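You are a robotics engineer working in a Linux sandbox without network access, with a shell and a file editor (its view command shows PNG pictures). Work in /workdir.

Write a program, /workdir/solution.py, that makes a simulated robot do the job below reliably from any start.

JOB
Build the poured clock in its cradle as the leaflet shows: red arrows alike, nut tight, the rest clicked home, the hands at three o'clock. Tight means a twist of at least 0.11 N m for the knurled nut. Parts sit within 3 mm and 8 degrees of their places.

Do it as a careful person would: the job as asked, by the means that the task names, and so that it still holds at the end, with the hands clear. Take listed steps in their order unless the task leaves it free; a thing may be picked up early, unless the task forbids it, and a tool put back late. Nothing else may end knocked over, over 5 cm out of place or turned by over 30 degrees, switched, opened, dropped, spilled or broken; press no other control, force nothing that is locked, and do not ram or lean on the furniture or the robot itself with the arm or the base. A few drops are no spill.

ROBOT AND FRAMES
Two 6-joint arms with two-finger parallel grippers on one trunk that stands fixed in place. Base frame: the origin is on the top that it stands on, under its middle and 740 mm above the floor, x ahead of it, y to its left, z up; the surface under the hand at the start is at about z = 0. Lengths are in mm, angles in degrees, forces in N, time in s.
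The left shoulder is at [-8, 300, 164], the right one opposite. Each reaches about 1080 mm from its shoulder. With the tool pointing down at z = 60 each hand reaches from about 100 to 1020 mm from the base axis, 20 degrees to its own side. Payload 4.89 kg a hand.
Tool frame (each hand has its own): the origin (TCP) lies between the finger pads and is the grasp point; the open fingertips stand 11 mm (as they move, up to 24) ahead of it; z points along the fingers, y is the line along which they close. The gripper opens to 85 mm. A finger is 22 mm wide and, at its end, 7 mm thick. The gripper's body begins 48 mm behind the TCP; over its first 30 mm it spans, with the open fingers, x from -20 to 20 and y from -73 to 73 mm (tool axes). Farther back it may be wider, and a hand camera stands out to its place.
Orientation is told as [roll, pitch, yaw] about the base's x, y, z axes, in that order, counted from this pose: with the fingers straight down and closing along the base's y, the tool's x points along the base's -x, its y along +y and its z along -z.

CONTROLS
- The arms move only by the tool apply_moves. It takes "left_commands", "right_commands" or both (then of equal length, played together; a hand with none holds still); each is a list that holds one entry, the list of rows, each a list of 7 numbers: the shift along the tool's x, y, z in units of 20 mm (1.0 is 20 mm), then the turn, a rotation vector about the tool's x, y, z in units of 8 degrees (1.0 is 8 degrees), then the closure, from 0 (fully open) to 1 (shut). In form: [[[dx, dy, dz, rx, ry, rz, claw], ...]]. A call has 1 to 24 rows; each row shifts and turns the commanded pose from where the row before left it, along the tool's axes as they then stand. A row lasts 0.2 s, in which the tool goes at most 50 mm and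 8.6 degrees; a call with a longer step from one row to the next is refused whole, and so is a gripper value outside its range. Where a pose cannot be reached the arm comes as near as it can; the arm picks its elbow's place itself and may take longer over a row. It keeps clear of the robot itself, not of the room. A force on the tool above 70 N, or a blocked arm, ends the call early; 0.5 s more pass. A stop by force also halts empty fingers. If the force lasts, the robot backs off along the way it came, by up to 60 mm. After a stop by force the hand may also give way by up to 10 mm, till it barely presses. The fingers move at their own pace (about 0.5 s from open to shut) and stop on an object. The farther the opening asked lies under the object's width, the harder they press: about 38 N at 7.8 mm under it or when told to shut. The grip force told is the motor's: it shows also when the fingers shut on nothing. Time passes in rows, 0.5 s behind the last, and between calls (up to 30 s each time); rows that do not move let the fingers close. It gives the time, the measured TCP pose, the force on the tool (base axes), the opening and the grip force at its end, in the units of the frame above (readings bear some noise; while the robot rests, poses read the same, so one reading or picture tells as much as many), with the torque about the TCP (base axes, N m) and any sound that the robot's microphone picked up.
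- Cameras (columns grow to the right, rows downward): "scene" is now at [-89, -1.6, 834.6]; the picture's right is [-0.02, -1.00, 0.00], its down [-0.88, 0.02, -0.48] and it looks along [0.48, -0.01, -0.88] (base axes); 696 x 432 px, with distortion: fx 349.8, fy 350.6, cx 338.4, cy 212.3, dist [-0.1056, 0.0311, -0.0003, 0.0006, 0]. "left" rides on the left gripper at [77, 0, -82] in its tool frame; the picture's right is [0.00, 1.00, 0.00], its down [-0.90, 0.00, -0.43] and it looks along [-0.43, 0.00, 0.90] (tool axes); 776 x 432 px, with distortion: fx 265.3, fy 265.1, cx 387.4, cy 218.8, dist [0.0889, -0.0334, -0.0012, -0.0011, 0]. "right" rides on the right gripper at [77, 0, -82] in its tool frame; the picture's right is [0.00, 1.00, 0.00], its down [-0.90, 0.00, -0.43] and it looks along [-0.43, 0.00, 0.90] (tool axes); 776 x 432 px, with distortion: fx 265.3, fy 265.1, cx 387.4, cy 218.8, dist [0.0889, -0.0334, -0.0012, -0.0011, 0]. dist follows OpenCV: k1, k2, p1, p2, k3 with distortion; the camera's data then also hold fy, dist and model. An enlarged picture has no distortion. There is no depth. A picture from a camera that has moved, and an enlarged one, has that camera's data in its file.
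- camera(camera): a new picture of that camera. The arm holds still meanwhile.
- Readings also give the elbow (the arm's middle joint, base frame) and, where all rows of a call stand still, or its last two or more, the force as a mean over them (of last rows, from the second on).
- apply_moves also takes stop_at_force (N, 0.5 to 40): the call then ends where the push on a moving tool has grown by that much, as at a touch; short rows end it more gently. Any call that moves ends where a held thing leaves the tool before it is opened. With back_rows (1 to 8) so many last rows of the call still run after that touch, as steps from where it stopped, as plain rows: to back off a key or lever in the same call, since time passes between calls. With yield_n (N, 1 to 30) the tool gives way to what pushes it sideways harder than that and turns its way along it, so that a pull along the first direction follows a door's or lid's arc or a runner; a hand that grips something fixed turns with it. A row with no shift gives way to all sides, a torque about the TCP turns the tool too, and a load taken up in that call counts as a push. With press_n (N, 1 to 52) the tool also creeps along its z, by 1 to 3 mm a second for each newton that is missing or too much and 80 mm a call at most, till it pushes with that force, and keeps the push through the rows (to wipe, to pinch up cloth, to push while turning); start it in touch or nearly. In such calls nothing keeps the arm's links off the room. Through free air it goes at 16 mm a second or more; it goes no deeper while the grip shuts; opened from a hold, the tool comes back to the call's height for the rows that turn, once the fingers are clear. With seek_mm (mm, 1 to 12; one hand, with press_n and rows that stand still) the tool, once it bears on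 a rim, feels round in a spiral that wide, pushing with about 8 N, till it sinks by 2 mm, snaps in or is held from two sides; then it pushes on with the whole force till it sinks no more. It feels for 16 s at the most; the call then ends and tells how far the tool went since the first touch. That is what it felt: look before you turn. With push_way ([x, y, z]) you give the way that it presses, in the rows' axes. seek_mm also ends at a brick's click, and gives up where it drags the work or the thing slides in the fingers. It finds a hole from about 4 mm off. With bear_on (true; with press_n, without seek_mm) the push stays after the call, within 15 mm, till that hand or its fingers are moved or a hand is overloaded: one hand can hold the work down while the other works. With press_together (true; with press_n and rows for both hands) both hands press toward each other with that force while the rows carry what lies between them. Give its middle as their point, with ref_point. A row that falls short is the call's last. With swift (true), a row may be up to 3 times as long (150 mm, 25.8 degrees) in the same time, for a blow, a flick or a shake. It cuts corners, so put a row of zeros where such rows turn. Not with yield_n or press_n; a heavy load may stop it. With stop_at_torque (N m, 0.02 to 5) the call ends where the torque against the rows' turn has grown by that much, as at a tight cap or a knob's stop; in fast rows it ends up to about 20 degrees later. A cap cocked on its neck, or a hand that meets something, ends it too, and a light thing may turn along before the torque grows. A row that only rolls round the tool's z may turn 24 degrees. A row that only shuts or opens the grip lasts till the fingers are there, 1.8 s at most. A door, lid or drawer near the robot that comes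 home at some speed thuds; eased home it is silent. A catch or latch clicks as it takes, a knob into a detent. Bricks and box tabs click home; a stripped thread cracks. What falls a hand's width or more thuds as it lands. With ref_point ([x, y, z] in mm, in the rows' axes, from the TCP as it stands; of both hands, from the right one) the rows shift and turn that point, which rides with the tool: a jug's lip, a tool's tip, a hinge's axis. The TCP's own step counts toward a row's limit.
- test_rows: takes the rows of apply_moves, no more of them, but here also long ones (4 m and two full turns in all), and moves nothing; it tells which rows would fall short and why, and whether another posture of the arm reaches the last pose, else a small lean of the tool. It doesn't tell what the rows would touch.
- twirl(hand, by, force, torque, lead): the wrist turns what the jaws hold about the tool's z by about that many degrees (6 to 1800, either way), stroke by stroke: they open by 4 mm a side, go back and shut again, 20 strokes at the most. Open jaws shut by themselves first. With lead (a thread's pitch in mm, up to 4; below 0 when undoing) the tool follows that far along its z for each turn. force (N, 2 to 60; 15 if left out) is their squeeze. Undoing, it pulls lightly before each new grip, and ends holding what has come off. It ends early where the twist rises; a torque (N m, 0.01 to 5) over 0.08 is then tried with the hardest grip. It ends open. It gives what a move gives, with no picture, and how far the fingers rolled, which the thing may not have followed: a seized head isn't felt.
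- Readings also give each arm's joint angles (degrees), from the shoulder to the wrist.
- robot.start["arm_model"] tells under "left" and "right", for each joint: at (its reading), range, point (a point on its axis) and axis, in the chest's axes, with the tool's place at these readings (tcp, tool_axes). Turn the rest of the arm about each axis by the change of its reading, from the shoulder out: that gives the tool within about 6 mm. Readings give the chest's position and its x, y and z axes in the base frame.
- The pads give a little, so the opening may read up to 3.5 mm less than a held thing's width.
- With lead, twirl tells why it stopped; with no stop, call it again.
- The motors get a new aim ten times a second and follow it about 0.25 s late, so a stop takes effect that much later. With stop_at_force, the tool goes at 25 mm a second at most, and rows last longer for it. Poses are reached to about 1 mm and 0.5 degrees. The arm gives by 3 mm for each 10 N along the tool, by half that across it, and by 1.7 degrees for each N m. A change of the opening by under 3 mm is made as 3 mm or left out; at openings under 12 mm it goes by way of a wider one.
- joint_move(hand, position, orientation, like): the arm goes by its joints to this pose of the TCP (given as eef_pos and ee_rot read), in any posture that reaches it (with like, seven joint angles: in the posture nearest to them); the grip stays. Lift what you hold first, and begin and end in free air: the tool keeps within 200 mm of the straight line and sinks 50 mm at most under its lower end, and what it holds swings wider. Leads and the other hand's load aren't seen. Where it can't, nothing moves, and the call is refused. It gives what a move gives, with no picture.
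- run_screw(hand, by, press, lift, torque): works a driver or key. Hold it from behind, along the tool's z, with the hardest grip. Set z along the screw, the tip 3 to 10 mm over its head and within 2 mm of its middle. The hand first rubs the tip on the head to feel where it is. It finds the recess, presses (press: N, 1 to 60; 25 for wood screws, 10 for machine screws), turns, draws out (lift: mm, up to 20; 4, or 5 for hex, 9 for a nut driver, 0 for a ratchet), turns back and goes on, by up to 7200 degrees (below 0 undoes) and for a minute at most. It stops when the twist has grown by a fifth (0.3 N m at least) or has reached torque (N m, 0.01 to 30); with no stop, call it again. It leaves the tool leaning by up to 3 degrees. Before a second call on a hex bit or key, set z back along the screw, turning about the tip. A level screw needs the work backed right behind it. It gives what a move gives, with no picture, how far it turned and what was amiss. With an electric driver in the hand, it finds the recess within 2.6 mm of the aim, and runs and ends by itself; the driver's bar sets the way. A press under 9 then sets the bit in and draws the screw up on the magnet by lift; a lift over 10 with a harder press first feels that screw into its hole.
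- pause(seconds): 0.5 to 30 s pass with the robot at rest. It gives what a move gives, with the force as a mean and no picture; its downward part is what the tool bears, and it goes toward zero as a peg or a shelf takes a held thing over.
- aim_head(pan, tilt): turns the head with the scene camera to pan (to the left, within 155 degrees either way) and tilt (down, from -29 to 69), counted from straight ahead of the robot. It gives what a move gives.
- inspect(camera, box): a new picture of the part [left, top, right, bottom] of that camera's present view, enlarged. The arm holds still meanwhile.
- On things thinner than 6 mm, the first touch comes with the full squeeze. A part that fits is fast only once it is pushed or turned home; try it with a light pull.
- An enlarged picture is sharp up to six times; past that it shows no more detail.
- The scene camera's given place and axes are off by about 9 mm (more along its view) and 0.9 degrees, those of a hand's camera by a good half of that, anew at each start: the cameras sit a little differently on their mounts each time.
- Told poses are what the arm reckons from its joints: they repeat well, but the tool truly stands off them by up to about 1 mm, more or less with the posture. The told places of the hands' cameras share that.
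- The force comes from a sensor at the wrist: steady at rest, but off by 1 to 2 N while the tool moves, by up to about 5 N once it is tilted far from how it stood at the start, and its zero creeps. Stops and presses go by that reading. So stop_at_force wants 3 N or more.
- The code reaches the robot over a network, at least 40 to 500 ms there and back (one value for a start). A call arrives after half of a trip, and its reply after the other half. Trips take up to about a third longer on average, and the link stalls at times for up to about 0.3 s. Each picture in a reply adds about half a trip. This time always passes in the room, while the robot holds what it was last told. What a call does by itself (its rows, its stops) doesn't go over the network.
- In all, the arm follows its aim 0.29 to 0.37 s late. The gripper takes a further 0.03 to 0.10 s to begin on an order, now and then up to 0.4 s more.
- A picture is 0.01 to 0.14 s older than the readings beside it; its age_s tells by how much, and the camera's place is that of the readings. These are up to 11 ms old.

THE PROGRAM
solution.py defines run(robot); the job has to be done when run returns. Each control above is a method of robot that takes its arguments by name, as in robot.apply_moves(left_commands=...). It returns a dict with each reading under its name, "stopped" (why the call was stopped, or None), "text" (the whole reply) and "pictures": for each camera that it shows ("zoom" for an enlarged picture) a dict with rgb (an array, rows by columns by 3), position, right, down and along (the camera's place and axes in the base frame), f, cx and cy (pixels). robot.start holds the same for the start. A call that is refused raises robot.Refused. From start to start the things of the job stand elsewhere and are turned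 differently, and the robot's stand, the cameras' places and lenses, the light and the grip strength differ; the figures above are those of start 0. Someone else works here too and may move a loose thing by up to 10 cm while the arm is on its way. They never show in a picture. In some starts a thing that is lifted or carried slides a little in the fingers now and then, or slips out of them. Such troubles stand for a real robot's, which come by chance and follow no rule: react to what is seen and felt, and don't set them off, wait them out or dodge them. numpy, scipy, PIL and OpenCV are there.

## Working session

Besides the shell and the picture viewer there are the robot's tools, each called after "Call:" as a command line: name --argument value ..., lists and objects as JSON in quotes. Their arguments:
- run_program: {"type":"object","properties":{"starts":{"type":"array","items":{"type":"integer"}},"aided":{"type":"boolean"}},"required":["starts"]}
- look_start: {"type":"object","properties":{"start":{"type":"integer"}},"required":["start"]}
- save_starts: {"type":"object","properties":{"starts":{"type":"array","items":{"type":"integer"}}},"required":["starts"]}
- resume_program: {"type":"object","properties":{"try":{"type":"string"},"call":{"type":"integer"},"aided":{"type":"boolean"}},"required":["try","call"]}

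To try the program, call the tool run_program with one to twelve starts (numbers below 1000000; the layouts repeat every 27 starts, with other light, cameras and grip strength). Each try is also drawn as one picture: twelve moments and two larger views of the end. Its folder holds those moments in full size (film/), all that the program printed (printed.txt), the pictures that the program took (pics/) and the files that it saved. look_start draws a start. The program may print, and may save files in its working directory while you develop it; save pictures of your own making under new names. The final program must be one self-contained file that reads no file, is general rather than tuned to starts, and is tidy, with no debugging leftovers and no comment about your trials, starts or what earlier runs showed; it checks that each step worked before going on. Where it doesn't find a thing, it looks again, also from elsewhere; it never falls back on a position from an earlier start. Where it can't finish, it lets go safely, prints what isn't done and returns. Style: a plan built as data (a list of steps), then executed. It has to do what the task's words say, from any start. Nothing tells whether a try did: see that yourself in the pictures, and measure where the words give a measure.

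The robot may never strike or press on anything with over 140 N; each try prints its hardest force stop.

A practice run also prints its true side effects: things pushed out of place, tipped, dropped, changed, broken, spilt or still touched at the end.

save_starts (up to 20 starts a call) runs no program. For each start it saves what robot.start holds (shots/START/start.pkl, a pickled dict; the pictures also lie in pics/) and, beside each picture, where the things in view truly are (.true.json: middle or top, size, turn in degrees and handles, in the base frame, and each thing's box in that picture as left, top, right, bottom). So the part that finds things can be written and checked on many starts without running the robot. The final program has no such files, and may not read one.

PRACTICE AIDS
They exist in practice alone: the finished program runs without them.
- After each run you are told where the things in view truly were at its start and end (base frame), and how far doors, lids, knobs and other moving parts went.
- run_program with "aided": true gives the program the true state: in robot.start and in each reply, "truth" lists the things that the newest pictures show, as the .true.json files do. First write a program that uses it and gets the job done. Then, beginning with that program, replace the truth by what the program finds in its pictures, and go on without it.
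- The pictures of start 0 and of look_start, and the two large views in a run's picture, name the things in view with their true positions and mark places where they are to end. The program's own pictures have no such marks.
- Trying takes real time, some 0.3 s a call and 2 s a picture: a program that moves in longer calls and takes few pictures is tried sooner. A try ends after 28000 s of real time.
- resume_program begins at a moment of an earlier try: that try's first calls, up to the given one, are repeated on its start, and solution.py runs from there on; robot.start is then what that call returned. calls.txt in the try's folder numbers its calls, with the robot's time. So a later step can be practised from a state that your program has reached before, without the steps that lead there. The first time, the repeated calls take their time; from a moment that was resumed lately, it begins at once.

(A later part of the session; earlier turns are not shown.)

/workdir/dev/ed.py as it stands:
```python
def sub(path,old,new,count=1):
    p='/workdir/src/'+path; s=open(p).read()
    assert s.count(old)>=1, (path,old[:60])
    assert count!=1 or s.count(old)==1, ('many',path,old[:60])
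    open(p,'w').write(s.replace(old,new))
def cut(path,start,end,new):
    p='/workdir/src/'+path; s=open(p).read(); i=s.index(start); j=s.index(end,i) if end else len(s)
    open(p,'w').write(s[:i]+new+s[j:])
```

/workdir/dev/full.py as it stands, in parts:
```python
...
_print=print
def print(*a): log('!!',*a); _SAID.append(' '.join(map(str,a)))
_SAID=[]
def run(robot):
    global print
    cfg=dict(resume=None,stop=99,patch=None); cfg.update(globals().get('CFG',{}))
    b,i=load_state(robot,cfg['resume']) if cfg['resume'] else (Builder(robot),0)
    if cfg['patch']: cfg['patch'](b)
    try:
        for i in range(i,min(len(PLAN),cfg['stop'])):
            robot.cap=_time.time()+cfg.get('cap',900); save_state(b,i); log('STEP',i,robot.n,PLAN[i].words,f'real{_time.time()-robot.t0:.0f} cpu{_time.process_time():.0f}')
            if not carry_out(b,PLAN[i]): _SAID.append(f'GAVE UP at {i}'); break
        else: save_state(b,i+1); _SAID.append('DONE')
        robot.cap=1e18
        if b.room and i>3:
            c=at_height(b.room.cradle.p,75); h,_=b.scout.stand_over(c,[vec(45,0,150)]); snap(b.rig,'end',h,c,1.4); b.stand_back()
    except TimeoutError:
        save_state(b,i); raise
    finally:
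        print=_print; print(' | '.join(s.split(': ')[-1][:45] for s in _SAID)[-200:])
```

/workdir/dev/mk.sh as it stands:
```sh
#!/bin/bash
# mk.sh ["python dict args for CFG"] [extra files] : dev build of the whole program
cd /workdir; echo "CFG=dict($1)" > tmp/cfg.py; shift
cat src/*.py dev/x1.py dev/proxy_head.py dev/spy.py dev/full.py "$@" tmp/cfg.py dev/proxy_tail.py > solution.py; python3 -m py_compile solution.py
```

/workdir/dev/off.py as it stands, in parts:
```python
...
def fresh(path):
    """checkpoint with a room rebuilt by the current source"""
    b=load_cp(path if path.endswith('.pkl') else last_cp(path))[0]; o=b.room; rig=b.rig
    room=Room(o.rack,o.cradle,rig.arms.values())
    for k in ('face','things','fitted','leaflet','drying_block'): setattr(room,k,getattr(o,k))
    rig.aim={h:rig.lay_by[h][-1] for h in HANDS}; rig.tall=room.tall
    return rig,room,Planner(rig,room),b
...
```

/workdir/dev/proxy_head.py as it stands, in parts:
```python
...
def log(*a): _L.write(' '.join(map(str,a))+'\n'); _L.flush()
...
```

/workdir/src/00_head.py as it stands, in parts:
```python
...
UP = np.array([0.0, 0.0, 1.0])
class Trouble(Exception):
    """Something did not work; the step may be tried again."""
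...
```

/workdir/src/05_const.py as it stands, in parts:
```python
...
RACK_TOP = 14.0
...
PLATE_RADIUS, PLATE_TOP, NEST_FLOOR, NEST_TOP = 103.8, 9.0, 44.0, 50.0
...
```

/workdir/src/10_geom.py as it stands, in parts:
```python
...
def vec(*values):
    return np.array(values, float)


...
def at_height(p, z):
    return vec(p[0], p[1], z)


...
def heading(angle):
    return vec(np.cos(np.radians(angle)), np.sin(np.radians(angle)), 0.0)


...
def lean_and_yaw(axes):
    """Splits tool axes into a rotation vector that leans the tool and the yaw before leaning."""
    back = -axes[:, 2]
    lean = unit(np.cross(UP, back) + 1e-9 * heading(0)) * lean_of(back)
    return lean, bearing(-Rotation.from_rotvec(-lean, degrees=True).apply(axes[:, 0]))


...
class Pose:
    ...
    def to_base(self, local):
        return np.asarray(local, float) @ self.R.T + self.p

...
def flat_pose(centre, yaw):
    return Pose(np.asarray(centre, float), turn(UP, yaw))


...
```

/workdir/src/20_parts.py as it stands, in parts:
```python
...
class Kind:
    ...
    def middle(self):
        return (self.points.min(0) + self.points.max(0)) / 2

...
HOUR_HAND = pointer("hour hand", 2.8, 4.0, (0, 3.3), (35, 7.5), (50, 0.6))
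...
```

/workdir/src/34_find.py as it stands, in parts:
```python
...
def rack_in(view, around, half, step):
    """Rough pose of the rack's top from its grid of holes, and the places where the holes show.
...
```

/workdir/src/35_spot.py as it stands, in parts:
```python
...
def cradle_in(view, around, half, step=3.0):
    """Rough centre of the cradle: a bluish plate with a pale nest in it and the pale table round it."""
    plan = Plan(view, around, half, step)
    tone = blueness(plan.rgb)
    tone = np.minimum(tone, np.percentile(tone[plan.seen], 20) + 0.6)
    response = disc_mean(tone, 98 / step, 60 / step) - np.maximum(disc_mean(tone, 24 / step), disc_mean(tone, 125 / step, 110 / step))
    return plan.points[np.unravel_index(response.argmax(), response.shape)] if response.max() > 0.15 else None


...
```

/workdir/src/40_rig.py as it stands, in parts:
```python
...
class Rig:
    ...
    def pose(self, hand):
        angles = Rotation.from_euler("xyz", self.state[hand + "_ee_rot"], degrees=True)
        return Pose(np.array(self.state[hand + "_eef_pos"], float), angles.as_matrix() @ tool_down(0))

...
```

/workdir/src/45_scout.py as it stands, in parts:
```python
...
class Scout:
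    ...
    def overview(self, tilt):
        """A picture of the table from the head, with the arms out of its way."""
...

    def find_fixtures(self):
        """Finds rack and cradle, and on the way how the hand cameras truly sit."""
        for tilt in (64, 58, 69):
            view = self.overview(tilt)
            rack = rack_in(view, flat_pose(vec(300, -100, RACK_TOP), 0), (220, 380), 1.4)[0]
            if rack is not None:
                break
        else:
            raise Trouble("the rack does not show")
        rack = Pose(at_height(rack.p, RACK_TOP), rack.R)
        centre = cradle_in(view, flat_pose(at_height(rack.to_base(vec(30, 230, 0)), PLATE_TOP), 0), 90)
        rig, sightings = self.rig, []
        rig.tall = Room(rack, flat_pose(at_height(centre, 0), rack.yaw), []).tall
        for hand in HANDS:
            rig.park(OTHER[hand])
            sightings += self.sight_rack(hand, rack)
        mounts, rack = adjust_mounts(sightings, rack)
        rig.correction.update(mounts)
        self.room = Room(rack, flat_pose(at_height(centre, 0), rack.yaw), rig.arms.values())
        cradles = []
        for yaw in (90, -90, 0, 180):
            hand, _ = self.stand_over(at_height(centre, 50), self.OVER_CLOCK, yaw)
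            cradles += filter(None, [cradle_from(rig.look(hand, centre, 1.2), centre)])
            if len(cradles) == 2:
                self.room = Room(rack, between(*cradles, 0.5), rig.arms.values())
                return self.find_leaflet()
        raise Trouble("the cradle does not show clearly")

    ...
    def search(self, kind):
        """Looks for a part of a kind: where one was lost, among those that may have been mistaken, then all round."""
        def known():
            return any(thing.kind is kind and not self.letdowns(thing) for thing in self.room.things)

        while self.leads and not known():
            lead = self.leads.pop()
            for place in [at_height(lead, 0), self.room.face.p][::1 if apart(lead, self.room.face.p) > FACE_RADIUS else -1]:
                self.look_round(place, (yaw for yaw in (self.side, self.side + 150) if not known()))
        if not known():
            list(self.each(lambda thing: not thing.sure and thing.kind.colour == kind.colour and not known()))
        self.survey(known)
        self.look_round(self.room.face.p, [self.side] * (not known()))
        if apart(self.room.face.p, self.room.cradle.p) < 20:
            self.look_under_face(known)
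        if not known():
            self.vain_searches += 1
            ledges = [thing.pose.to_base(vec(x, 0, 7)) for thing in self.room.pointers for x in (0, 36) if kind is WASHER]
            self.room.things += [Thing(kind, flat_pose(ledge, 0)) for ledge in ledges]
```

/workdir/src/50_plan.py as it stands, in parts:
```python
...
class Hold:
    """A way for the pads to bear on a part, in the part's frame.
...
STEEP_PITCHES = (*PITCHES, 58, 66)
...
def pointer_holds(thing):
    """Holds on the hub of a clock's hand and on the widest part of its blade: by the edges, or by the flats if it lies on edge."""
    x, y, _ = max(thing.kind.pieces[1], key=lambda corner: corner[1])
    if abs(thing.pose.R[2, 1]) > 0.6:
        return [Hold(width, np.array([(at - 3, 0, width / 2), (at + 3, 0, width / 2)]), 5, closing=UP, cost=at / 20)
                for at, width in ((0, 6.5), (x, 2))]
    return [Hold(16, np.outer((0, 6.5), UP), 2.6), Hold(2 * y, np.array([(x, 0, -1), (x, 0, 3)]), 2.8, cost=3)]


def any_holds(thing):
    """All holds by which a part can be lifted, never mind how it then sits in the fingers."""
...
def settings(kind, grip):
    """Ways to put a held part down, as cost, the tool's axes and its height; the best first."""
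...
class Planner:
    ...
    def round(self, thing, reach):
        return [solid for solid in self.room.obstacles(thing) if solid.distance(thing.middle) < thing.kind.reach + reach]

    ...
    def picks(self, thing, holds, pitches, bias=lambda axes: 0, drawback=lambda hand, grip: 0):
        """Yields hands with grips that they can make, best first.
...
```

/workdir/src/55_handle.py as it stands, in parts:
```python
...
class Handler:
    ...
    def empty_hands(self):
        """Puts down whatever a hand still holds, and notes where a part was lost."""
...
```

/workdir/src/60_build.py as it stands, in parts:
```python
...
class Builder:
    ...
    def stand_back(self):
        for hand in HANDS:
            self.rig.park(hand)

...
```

```bash
cd /workdir && cat > tmp/e.py <<'E'
from ed import *
sub('35_spot.py','''    tone = np.minimum(tone, np.percentile(tone[plan.seen], 20) + 0.6)
''','')
sub('45_scout.py','''    def find_fixtures(self):
        """Finds rack and cradle, and on the way how the hand cameras truly sit."""
        for tilt in (64, 58, 69):
            view = self.overview(tilt)
            rack = rack_in(view, flat_pose(vec(300, -100, RACK_TOP), 0), (220, 380), 1.4)[0]
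            if rack is not None:
                break
        else:
            raise Trouble("the rack does not show")
        rack = Pose(at_height(rack.p, RACK_TOP), rack.R)
        centre = cradle_in(view, flat_pose(at_height(rack.to_base(vec(30, 230, 0)), PLATE_TOP), 0), 90)
        rig, sightings = self.rig, []
''','''    def spot_fixtures(self):
        """The rack's rough pose and the cradle's rough centre, as the head sees them."""
        for tilt in (64, 58, 69):
            view = self.overview(tilt)
            if rack := rack_in(view, flat_pose(vec(300, -100, RACK_TOP), 0), (220, 380), 1.4)[0]:
                centre = cradle_in(view, flat_pose(at_height(rack.to_base(vec(30, 230, 0)), PLATE_TOP), 0), 190)
                if centre is not None:
                    return Pose(at_height(rack.p, RACK_TOP), rack.R), centre
        raise Trouble("the rack and the cradle do not both show")

    def find_fixtures(self):
        """Measures rack and cradle, and on the way how the hand cameras truly sit."""
        rack, centre = self.spot_fixtures()
        rig, sightings = self.rig, []
''')
E
dev/py ../tmp/e.py; cat src/55_handle.py
```

```text
# ---------------------------------------------------------------- handling the small parts

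@dataclass
class Seats:
    """The poses in which a part may be at home; it starts down lead above one and counts as in from loose above it."""

    kind: Kind
    poses: list
    lead: float
    loose: float

    @classmethod
    def round(cls, kind, points, lead, loose):
        return cls(kind, [flat_pose(point, yaw) for point in points for yaw in range(0, 360, 30)], lead, loose)


class Handler:
    """Picks parts up, passes them from hand to hand, brings them to their seats and puts them down."""

    def __init__(self, rig, scout):
        self.rig, self.scout, self.room = rig, scout, scout.room
        self.planner = Planner(rig, scout.room)
        self.loads = {}
        self.worked_at = []
        self.entered = None

    def fetch(self, seats):
        """Gets a part into a hand in a grip in which it can go to one of its seats; tells which hand."""
        kind = seats.kind
        for _ in range(8):
            awkward = []
            for thing in self.scout.each(lambda thing: thing.kind is kind):
                if hand := self.take_for(thing, seats):
                    return hand
                awkward.append(thing)
            if not any(self.work_free(thing) for thing in sorted(awkward, key=self.efforts)):
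                self.planner.failed.clear()
            self.scout.search(kind)
        raise Trouble(f"found no {kind.name} that can be picked up")

    def take_for(self, thing, seats):
        """Takes a standing part as it stands, and a lying marker by its peg for the other hand to take its head."""
        kind, planner = thing.kind, self.planner

        def gets_home(hand, grip):
            return next(planner.placings(hand, grip, seats.poses, seats.lead), None) is not None

        def as_it_stands(hand, grip):
            off_axis = grip.slant > 4 or abs(grip.held.p[0]) > 0.6
            blade_hidden = kind in POINTERS and grip.held.R[0, 0] < 0
            return None if kind is NUT and off_axis or not gets_home(hand, grip) else 0.06 * grip.slant + 3 * blade_hidden

        def to_pass_on(hand, grip):
            return 0.5 * (grip.held.p[0] < 0) if hand in givers else None

        if thing.tilt < (20 if kind in POINTERS else 50):
            return self.take(thing, planner.picks(thing, [BODY[kind]], PITCHES, drawback=as_it_stands))
        if kind not in MARKERS or abs(thing.tilt - 90) > 12:
            return None
        givers = [hand for hand in HANDS if gets_home(OTHER[hand], head_grip(kind))]
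        giver = self.take(thing, planner.picks(thing, [BY_THE_PEG], [0], drawback=to_pass_on))
        return giver and self.hand_over(giver)

    def take(self, thing, picks):
        """Makes the first of some grips that the robot has a way to; tells with which hand, or None."""
        for hand, grip in islice(picks, 0 if self.planner.eludes(thing) else 20):
            self.rig.park(OTHER[hand])
            if path := self.rig.route(hand, grip.near, [grip.pose.shifted(-5 * UP), grip.away]):
                self.rig.set_gap(hand, grip.gap)
                self.rig.follow(hand, path, rest=2)
                self.confirm(hand, thing, grip.near)
                self.grasp(hand, thing, grip)
                return hand
        return None

    def confirm(self, hand, thing, pose):
        """Makes sure from a hand's pose just short of a part that the part has stayed where it was."""
        self.rig.settle(hand, pose)
        if not self.scout.still_there(hand, thing):
            again = self.scout.examine(thing)
            if not again or again.kind is not thing.kind or norm(again.pose.p - thing.pose.p) > 2:
                raise Trouble(f"the {thing.kind.name} is no longer where it was")
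            self.rig.park(OTHER[hand])
            self.rig.travel(hand, pose, rest=2)
            self.rig.settle(hand, pose)

    def grasp(self, hand, thing, grip):
        """Goes down round a part and takes it; for a flat washer, till the fingertips touch what it lies on."""
        rig, deeper = self.rig, 2.0 * (thing.kind is WASHER and thing.tilt < 12)
        if rig.touch(hand, grip.pose.shifted(-deeper * UP), step=5) > deeper + 1.5 or not self.shut_on(hand, grip):
            self.planner.failed.append(grip.pose)
            if rig.gap(hand) < EMPTY_GAP:
                self.scout.nothing_at.append(thing.middle)
            rig.grip(hand, grip.gap)
            rig.move(hand, grip.near, step=10)
            raise Trouble(f"the fingers did not get hold of the {thing.kind.name}")
        off = rig.pose(hand).to_local(grip.pose.p) * (thing.kind is not NUT, 0, 1)
        self.room.forget(thing)
        self.loads[hand] = thing.kind, replace(grip, held=grip.held.shifted(off))
        self.planner.failed.append(grip.pose)
        rig.move(hand, grip.away, step=8)
        self.check_load(hand)
        self.planner.failed.pop()

    def shut_on(self, hand, grip):
        """Shuts the fingers; on a washer only halfway at first, lest they ride up on it. Tells whether they hold the part."""
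        rig = self.rig
        if grip.hold.width == WASHER.width:
            before = rig.force(hand)
            rig.grip(hand, grip.hold.width - 4)
            if rig.state[hand + "_finger_force"] < 8 or norm(rig.force(hand) - before) > 20:
                return False
        return self.fits(rig.grip(hand, 0), grip)

    @staticmethod
    def fits(gap, grip):
        """Whether the fingers stand as far apart as a grip should leave them."""
        return max(grip.hold.width - (3.6 if grip.hold.closing is None else 7.5), EMPTY_GAP) < gap < grip.hold.width + 2

    def check_load(self, hand):
        kind, grip = self.loads[hand]
        if not self.fits(self.rig.gap(hand), grip):
            raise Lost(f"the {kind.name} is no longer in the fingers")

    def carry(self, hand, path):
        """Follows a path with a part; slowly by the face's rim, under which a falling part would else be thrown."""
        rig, poses = self.rig, []
        for start, end in zip([rig.aim[hand], *path], path):
            by_the_rim = -20 < apart((start.p + end.p) / 2, self.room.face.p) - FACE_RADIUS < 75
            poses += rig.line(start, end, 14) if by_the_rim and apart(start.p, end.p) > 14 else [end]
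        rig.follow(hand, poses, rest=2)
        self.check_load(hand)

    def hand_over(self, giver):
        """Holds a marker out by its peg, head slanting up, for the other hand to take; tells that hand."""
        rig, taker = self.rig, OTHER[giver]
        kind, giving = self.loads[giver]
        taking, obstacles = head_grip(kind), self.room.obstacles()
        for offer, take in islice(self.planner.meetings(giver, giving, taking), 10):
            axis = -take.R[:, 2]
            ready = take.shifted(35 * axis)
            low_ways = (rig.route(giver, offer, height=height, solids=obstacles) for height in (60, 110))
            if path := next(filter(None, low_ways), None) or rig.route(giver, offer):
                self.carry(giver, path)
                if path := rig.route(taker, ready, [take]):
                    break
        else:
            raise Trouble("the hands have no place to meet")
        rig.set_gap(taker, taking.gap)
        rig.follow(taker, path, rest=2)
        rig.settle(giver, offer)
        rig.settle(taker, ready)
        self.check_load(giver)
        if rig.touch(taker, take, step=5) > 1.5 or not self.shut_on(taker, taking):
            rig.grip(taker, taking.gap)
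            rig.move(taker, ready.shifted(30 * axis), step=15)
            raise Trouble(f"the {taker} hand did not get hold of the marker's head")
        self.loads = {taker: (kind, taking)}
        rig.grip(giver, 16)
        rig.move(giver, offer.shifted(-50 * offer.R[:, 2] - 8 * axis), step=20)
        self.check_load(taker)
        return taker

    def bring_over(self, hand, seats):
        """Brings the held part over a seat as the camera shows them both; tells the seat and the tool's height in it."""
        rig, (kind, grip) = self.rig, self.loads[hand]
        rig.park(OTHER[hand])
        for home, down in islice(self.planner.placings(hand, grip, seats.poses, seats.lead), 12):
            if path := rig.route(hand, grip.tool_for(home.shifted((seats.lead + 25) * UP)), [down]):
                break
        else:
            raise Trouble(f"the {hand} hand has no way to the {kind.name}'s seat")
        self.carry(hand, path)
        if kind in MARKERS:
            home = Pose(self.scout.find_socket(hand, home.p), home.R)
        over = home.shifted(seats.lead * UP)
        rig.move(hand, grip.tool_for(over), step=10, rest=2)
        rig.settle(hand, grip.tool_for(over))
        if kind in POINTERS and abs(askew := self.scout.find_blade(hand, kind, over) or 0) > 2:
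            rig.settle(hand, grip.tool_for(flat_pose(over.p, over.yaw - askew)))
        self.check_load(hand)
        return home, down.p[2]

    def insert(self, hand, seats):
        """Lowers the held part into a seat, feeling for the hole where it meets a rim, and notes which seat."""
        rig = self.rig
        self.entered, height = self.bring_over(hand, seats)
        rig.clicked, axes = False, rig.aim[hand].R
        for seeks in range(4):
            rig.touch(hand, Pose(at_height(rig.aim[hand].p, height - 2), axes))
            if rig.clicked or rig.pose(hand).p[2] - height < seats.loose + 0.5 * seeks:
                return
            if seeks < 3:
                rig.press(hand, 9, rows=4, seek_mm=4)
        rig.withdraw(hand, (seats.lead + 10) * UP)
        self.check_load(hand)
        self.entered = None
        raise Trouble(f"the {seats.kind.name} does not go into its seat")

    def let_go(self, hand, shift=35 * UP):
        _, grip = self.loads.pop(hand)
        self.rig.grip(hand, grip.gap)
        self.rig.withdraw(hand, shift)

    def set_aside(self, thing):
        """Moves a part to an open place on the table; tells whether it could be picked up at all."""
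        def bias(axes):
            return awkwardness(thing.kind, thing.pose.R[:, 2] @ axes).min()

        def drawback(hand, grip):
            return settings(thing.kind, grip)[0][0] - bias(grip.pose.R)

        hand = self.take(thing, self.planner.picks(thing, any_holds(thing), STEEP_PITCHES, bias, drawback))
        if hand:
            self.put_down(hand)
        return bool(hand)

    def put_down(self, hand):
        rig, (kind, grip) = self.rig, self.loads[hand]
        rig.park(OTHER[hand])
        for pose in islice(self.planner.rests(hand, kind, grip), 20):
            if path := rig.route(hand, pose.shifted(25 * UP), [pose]):
                self.carry(hand, path)
                rig.touch(hand, pose.shifted(-1.5 * UP), step=5)
                rig.move(hand, rig.aim[hand].shifted(0.5 * UP))
                now = rig.pose(hand)
                self.room.add(Thing(kind, Pose(now.to_base(grip.held.p), now.R @ grip.held.R)))
                return self.let_go(hand, -45 * now.R[:, 2])
        raise Trouble(f"there is no place to put the {kind.name} down")

    def nudge(self, thing):
        """Pushes a part some way towards the open with shut fingertips; tells whether there was a way to."""
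        rig = self.rig
        for hand, start, shift in islice(self.planner.pushes(thing), 12):
            over, way = start.backed(45), unit(shift)
            rig.park(OTHER[hand])
            if path := rig.route(hand, over, [start, start.shifted(shift)]):
                rig.set_gap(hand, 0)
                rig.follow(hand, path, rest=2)
                rig.settle(hand, over)
                if rig.touch(hand, start, step=5) < 2:
                    short = rig.touch(hand, start.shifted(shift), force=8, step=2.5)
                    rig.move(hand, rig.aim[hand].shifted(-3 * way))
                    self.room.forget(thing)
                    self.room.add(Thing(thing.kind, thing.pose.shifted(shift - min(short + 4, norm(shift)) * way)))
                rig.withdraw(hand, over.p - start.p)
                self.planner.failed.clear()
                self.planner.pushed_from.append(start)
                return True
        return False

    def clear_round(self, thing):
        """Moves aside a part that lies close to another; tells whether there was one to move."""
        def in_the_way(other):
            return other.kind is not STRANGER and 8 < norm(other.middle - thing.middle) < other.kind.reach + 45

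        return any(self.set_aside(other) for other in self.scout.each(in_the_way))

    def work_free(self, thing):
        """Gets a part into the open, or else what is in its way; tells whether anything could be done."""
        remedies = [self.nudge, self.clear_round][::-1 if self.efforts(thing) else 1]
        self.worked_at.append(thing.middle)
        return any(remedy(thing) for remedy in (self.set_aside, *remedies))

    def efforts(self, thing):
        """How often it has been tried to get a part away from where it lies."""
        return sum(norm(point - thing.middle) < 12 for point in self.worked_at)

    def empty_hands(self):
        """Puts down whatever a hand still holds, and notes where a part was lost."""
        rig = self.rig
        for hand, (kind, grip) in list(self.loads.items()):
            try:
                if rig.gap(hand) < EMPTY_GAP:
                    raise Lost(f"the {kind.name} is gone")
                self.loads[hand], self.entered = (kind, replace(grip, hold=replace(grip.hold, width=rig.gap(hand)))), None
                self.put_down(hand)
            except Trouble as trouble:
                if not isinstance(trouble, Lost):
                    rig.touch(hand, Pose(at_height(rig.aim[hand].p, 20), rig.aim[hand].R))
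                self.scout.leads.append(rig.pose(hand).p)
                self.loads.pop(hand, None)
                rig.grip(hand, grip.gap)
                rig.withdraw(hand, 35 * UP)
```

```bash
cd /workdir && cat src/60_build.py
```

```text
# ---------------------------------------------------------------- the job

PIN_TOP, THREAD_START = 100.5, 78.0
HOME_HEIGHT = {WASHER: FACE_TOP, NUT: 72.0, HOUR_HAND: 82.0, MINUTE_HAND: 89.0, CAP: 95.5}
NUT_TORQUE = 0.16


class Builder:
    """The steps of the job. Each checks its own result, raises Trouble if that is wanting, and can be taken up again."""

    def __init__(self, robot):
        self.rig = Rig(robot)
        self.scout = Scout(self.rig)
        self.room = self.handler = None
        self.free_sockets = {LARGE: [0, 3, 6, 9], SMALL: [1, 2, 4, 5, 7, 8, 10, 11]}

    def look_round(self):
        self.scout.find_fixtures()
        self.room, self.handler = self.scout.room, Handler(self.rig, self.scout)
        self.room.drying_block = [Solid.rod(self.scout.find_face(), 0, 0, 52, -FACE_TOP, -FACE_THICKNESS)]
        self.scout.survey()

    def clear_cradle(self):
        """Moves aside the parts that the face would cover; looks longer while the kit is not all accounted for."""
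        centre, empty_looks = self.room.cradle.p, 0

        def covered_later(thing):
            return thing.kind is not MOVEMENT and apart(thing.middle, centre) < CLOCK_ZONE

        for look in range(7):
            self.scout.look_round(centre, self.scout.side + 30 * look + vec(45, 135, -135, -45))
            moved = {thing: self.handler.work_free(thing) for thing in self.scout.each(covered_later)}
            if any(moved.values()):
                continue
            if any(apart(thing.middle, centre) < PLATE_RADIUS + 5 for thing in moved):
                break
            empty_looks += 1
            if self.room.complete or empty_looks > 1:
                return
        raise Trouble("a part cannot be got out of the cradle")

    def seat_movement(self):
        cradle = self.room.cradle
        poses = [flat_pose(at_height(cradle.p, NEST_FLOOR), cradle.yaw + turned) for turned in (0, 90, 180, 270)]
        self.lay_in(Seats(MOVEMENT, poses, 18, 3), gap=24)

    def lay_face(self):
        """Lays the face a little anticlockwise, as the nut will take it along."""
        goal = flat_pose(at_height(self.room.cradle.p, FACE_TOP), self.room.cradle.yaw + 2)
        for _ in range(4):
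            face = self.scout.find_face()
            if apart(face.p, goal.p) < 3 and abs(wrap(face.yaw - goal.yaw)) < 3.5:
                return
            FaceCarry(self.rig, self.room, goal).run()
            self.room.face = goal
        raise Trouble("the face does not lie as the cradle's arrow shows")

    def thread_washer(self):
        self.lay_in(Seats.round(WASHER, [self.on_shaft(FACE_TOP)], PIN_TOP + 5 - FACE_TOP, 5), gap=13)

    def screw_nut(self):
        rig, home = self.rig, flat_pose(self.on_shaft(HOME_HEIGHT[NUT]), 0)
        self.place(Seats.round(NUT, [self.on_shaft(THREAD_START)], PIN_TOP + 5 - THREAD_START, 2.5))
        for _ in range(5):
            hand, above = self.feel_top(NUT, home, 12, lead=25)
            if not -2.3 < above < 10:
                rig.withdraw(hand, 30 * UP)
                self.give_up_seat(NUT)
            hand = self.come_down(home.p + (max(above, 0) + 3) * UP, NUT.width, 30, lead=25)
            tight = rig.twirl(hand, float(np.clip(360 * (above + 1), 360, 1100)), NUT_TORQUE, lead=1.0)
            rig.withdraw(hand, 30 * UP)
            if tight and abs(above) < 2:
                return self.note(NUT, home)
        raise Trouble("the nut does not get tight")

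    def measure_face(self):
        if apart(self.scout.find_face().p, self.room.cradle.p) > 3:
            raise Trouble("the face has shifted in the cradle")

    def square_face(self):
        """Turns the face back by its six o'clock marker if it has crept round on the shaft."""
        rig, cradle = self.rig, self.room.cradle
        for limit in (3.5, 3.5, 4.5, 6):
            face = self.scout.find_face_by_markers()
            if abs(wrap(face.yaw - cradle.yaw)) < limit:
                return
            marker, goal = (flat_pose(face.p, yaw).to_base(SOCKETS[6]) for yaw in (face.yaw, cradle.yaw))
            hand = self.come_down(marker + 2.5 * UP, 24, 24, lead=15, yaws=[cradle.yaw])
            rig.touch(hand, rig.aim[hand].shifted(goal - marker + 3 * unit(goal - marker)), force=10, step=1.5)
            rig.move(hand, rig.aim[hand].shifted(-2 * unit(goal - marker)))
            rig.withdraw(hand, 30 * UP)
        raise Trouble("the face does not turn back to where the arrows are alike")

    def set_marker(self, kind):
        sockets = {i: self.room.face.to_base(SOCKETS[i]) for i in self.free_sockets[kind]}
        home = self.click_in(Seats.round(kind, sockets.values(), PEG + 6, 4), gap=0)
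        self.free_sockets[kind].remove(min(sockets, key=lambda i: apart(sockets[i], home.p)))

    def set_hand(self, kind, hour):
        home = flat_pose(self.on_shaft(HOME_HEIGHT[kind]), self.room.face.yaw - 30 * hour)
        if self.room.still_loose([kind]):
            self.click_in(Seats(kind, [home], PIN_TOP + 5 - home.p[2], 4), gap=8)
        hand, _ = self.scout.stand_over(home.p, self.scout.OVER_CLOCK, self.scout.side)
        askew = self.scout.find_blade(hand, kind, home)
        if askew is None or abs(askew) > 7:
            raise Trouble(f"the {kind.name} does not point at {hour}")

    def set_cap(self):
        self.click_in(Seats.round(CAP, [self.on_shaft(HOME_HEIGHT[CAP])], 10, 2.6), gap=0)

    def stand_back(self):
        for hand in HANDS:
            self.rig.park(hand)

    def on_shaft(self, height):
        return at_height(self.room.face.p, height)

    def note(self, kind, home):
        self.room.note_fitted(Thing(kind, home))
        self.handler.entered = None
        return home

    def give_up_seat(self, kind):
        """Has a part that is not where it was put looked for again."""
        self.scout.leads.append(self.handler.entered.p)
        self.handler.entered = None
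        raise Trouble(f"the {kind.name} is not in its seat")

    def place(self, seats, force=0):
        """Fetches a part, lowers it into a seat and lets go, unless an earlier try may have left it there; tells where."""
        if self.handler.entered is None:
            hand = self.handler.fetch(seats)
            self.handler.insert(hand, seats)
            if force and not self.rig.clicked:
                self.rig.press(hand, force)
                self.rig.press(hand, 3, rows=5)
            self.handler.let_go(hand)
        return self.handler.entered

    def lay_in(self, seats, gap):
        """Places a part and feels with fingertips that stand a gap apart whether it lies right down."""
        home = self.place(seats)
        hand, above = self.feel_top(seats.kind, home, gap, lead=25)
        self.rig.withdraw(hand, 50 * UP)
        return self.note(seats.kind, home) if -1.6 < above < 2.5 else self.give_up_seat(seats.kind)

    def click_in(self, seats, gap):
        """Places a part and, until it clicks, presses on it ever harder with fingertips that stand a gap apart."""
        rig, kind, home = self.rig, seats.kind, self.place(seats, force=14)
        if not rig.clicked:
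            hand, above = self.feel_top(kind, home, gap, lead=12)
            for force in (20, 32, 44, 52) if -2.5 < above < 4 else ():
                if not rig.clicked:
                    rig.press(hand, force, rows=10)
            rig.withdraw(hand, 45 * UP)
        if not rig.clicked:
            hand, above = self.feel_top(kind, home, gap, lead=12)
            rig.withdraw(hand, 20 * UP)
            if not -2.5 < above < 4:
                self.give_up_seat(kind)
            if above > 0.8:
                raise Trouble(f"the {kind.name} has not clicked home")
        return self.note(kind, home)

    def come_down(self, point, width, gap, lead, yaws=(0, 45, -45, 90, -90)):
        """Lowers a hand's fingertips, a gap apart, to where they would be at a point when shut to a width; tells the hand."""
        rig = self.rig
        for hand, yaw in product(sorted(HANDS, key=lambda h: apart(rig.aim[h].p, point)), yaws):
            pose = Pose(point + tip_ahead(width) * UP, tool_down(yaw))
            if rig.arms[hand].can_take(pose):
                rig.park(OTHER[hand])
                if rig.aim[hand].p[2] < pose.p[2] + lead:
                    rig.withdraw(hand, (pose.p[2] + lead - rig.aim[hand].p[2]) * UP)
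                if path := rig.route(hand, pose.shifted(lead * UP), [pose]):
                    rig.grip(hand, gap)
                    rig.follow(hand, path, rest=2)
                    rig.settle(hand, pose.shifted(lead * UP))
                    rig.touch(hand, pose)
                    return hand
        raise Trouble(f"no hand reaches {point.round()}")

    def feel_top(self, kind, home, gap, lead):
        """Brings fingertips down on a part; tells the hand, and how far above its home the part stands."""
        hand = self.come_down(home.p + (kind.height - 3) * UP, gap, gap, lead + 3)
        return hand, self.rig.pose(hand).p[2] - tip_ahead(gap) - home.p[2] - kind.height

    def recover(self):
        """Gets the hands empty and out of the way, and has things looked at from another side next time."""
        self.scout.side = wrap(self.scout.side + 70)
        with suppress(Trouble):
            if self.handler:
                self.handler.empty_hands()
            self.stand_back()


@dataclass
class Step:
    words: str
    action: callable
    arguments: tuple = ()


PLAN = [
    Step("find the cradle, the rack, the face and the loose parts", Builder.look_round),
    Step("move aside what the face would cover", Builder.clear_cradle),
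    Step("lay the movement in the nest", Builder.seat_movement),
    Step("lay the face on it, red arrows alike", Builder.lay_face),
    Step("put the washer on the shaft", Builder.thread_washer),
    Step("screw the nut tight", Builder.screw_nut),
    Step("check that the face has kept its place", Builder.measure_face),
    *[Step(f"click large marker {n + 1} of 4 home", Builder.set_marker, (LARGE,)) for n in range(4)],
    Step("check that the red arrows are still alike", Builder.square_face),
    *[Step(f"click small marker {n + 1} of 8 home", Builder.set_marker, (SMALL,)) for n in range(8)],
    Step("check the red arrows once more", Builder.square_face),
    Step("click the hour hand on, pointing at three", Builder.set_hand, (HOUR_HAND, 3)),
    Step("click the minute hand on, pointing at twelve", Builder.set_hand, (MINUTE_HAND, 12)),
    Step("click the cap on", Builder.set_cap),
    Step("take the hands clear", Builder.stand_back),
]
ATTEMPTS = 8


def carry_out(builder, step):
    """Tries a step until it has worked; tells whether it has."""
    for _ in range(ATTEMPTS):
        try:
            step.action(builder, *step.arguments)
            return True
        except (Trouble, builder.rig.robot.Refused) as trouble:
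            print(f"{step.words}: {trouble}")
            builder.recover()
    return False


def run(robot):
    builder = Builder(robot)
    for number, step in enumerate(PLAN):
        if not carry_out(builder, step):
            print("Not done:", "; ".join(step.words for step in PLAN[number:]))
            return
    print("The clock is built.")
```

```bash
cd /workdir && cat dev/proxy_head.py | cut -c1-200 | grep -n -i -B1 -A1 "timeout"; cat dev/proxy_tail.py; cat > tmp/e.py <<'E'
from ed import *
sub('50_plan.py','''    return [Hold(16, np.outer((0, 6.5), UP), 2.6), Hold(2 * y, np.array([(x, 0, -1), (x, 0, 3)]), 2.8, cost=3)]
''','''    lengthwise = [Hold(16, np.outer((2, 6.5), UP), 3.2, (2.5, np.inf), heading(0), cost=4)] * (thing.tilt < 20)
    return [Hold(16, np.outer((0, 6.5), UP), 2.6), Hold(2 * y, np.array([(x, 0, -1), (x, 0, 3)]), 2.8, cost=3), *lengthwise]
''')
E
dev/py ../tmp/e.py
cat > tmp/x.py <<'E'
from off import *
rig,room,pl,b=fresh('/workdir/runs/044_start119')
for t in room.pointers: print(t.kind.name,t.middle.round(1),round(t.tilt),t.pose.yaw)
t=[t for t in room.pointers if t.kind is HOUR_HAND][0]
t.pose=flat_pose(at_height(t.pose.p,4),t.pose.yaw)
t0=time.time()
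for h,g in islice(pl.picks(t,any_holds(t),STEEP_PITCHES),4): print(h,g.pose.p.round(1),lean_and_yaw(g.pose.R),g.hold.width,g.held.p.round(1),settings(t.kind,g)[0][0])
print(time.time()-t0)
E
dev/py ../tmp/x.py
```

```text
11-        def f(**kw):
12:            if _time.time()>s.cap: raise TimeoutError('step cap')
13-            s.n+=1
_run=run
def run(robot):
    p=Proxy(robot)
    try: _run(p)
    except Exception: log(_tb.format_exc()); print('CAP' if 'step cap' in _tb.format_exc() else _tb.format_exc()[-500:])
    print('real',round(_time.time()-p.t0),'s')
hour hand [384.9 -74.2   8.6] 5 -89.37455003028239
right [389.  -58.1  31.3] (array([0., 0., 0.]), 0.6254499697176071) 16 [ 4.   0.  27.3] 1.0672170578144923e-07
right [390.  -58.1  31.3] (array([0., 0., 0.]), 0.6254499697176071) 16 [ 5.   0.  27.3] 1.0672170578144923e-07
left [389.  -58.1  31.3] (array([0., 0., 0.]), 0.6254499697176071) 16 [ 4.   0.  27.3] 1.0672170578144923e-07
left [390.  -58.1  31.3] (array([0., 0., 0.]), 0.6254499697176071) 16 [ 5.   0.  27.3] 1.0672170578144923e-07
2.4137566089630127
```

```bash
cd /workdir && cat > tmp/e.py <<'E'
from ed import *
sub('45_scout.py','''        while self.leads and not known():
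''','''        if self.vain_searches >= 12 and not known():
            raise Trouble(f"no {kind.name} is to be seen anywhere")
        while self.leads and not known():
''')
sub('60_build.py','''        except (Trouble, builder.rig.robot.Refused) as trouble:
''','''        except Exception as trouble:
''')
sub('60_build.py','''        with suppress(Trouble):
            if self.handler:
                self.handler.empty_hands()
            self.stand_back()
''','''        with suppress(Trouble, self.rig.robot.Refused):
            if self.handler:
                self.handler.empty_hands()
            self.stand_back()
''')
sub('60_build.py','"""Tries a step until it has worked; tells whether it has."""','"""Tries a step until it has worked, whatever it was that went wrong; tells whether it has."""')
E
dev/py ../tmp/e.py
sed -i "s/raise TimeoutError('step cap')/raise _Cap('step cap')/" dev/proxy_head.py; sed -i '1i class _Cap(BaseException): pass' dev/proxy_head.py
sed -i 's/except TimeoutError:/except _Cap:/' dev/full.py; sed -i 's/except Exception: log(_tb/except (Exception,_Cap): log(_tb/' dev/proxy_tail.py
python3 - <<'E'
p='/workdir/dev/full.py'; s=open(p).read()
s=s.replace("def print(*a): log('!!',*a); _SAID.append(' '.join(map(str,a)))","""def print(*a):
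    log('!!',*a); _SAID.append(' '.join(map(str,a))); e=_sys.exc_info()[1]
    if e and not isinstance(e,Trouble): log(_tb.format_exc()); _SAID.append('EXC')""")
s=s.replace("print(' | '.join(s.split(': ')[-1][:45] for s in _SAID)[-200:])","print(len(_SAID),'EXC'*('EXC' in _SAID),' | '.join(s.split(': ')[-1][:45] for s in _SAID[-1:]))")
open(p,'w').write(s)
E
dev/mk.sh "cap=1200"
```

```text
(no output)
```

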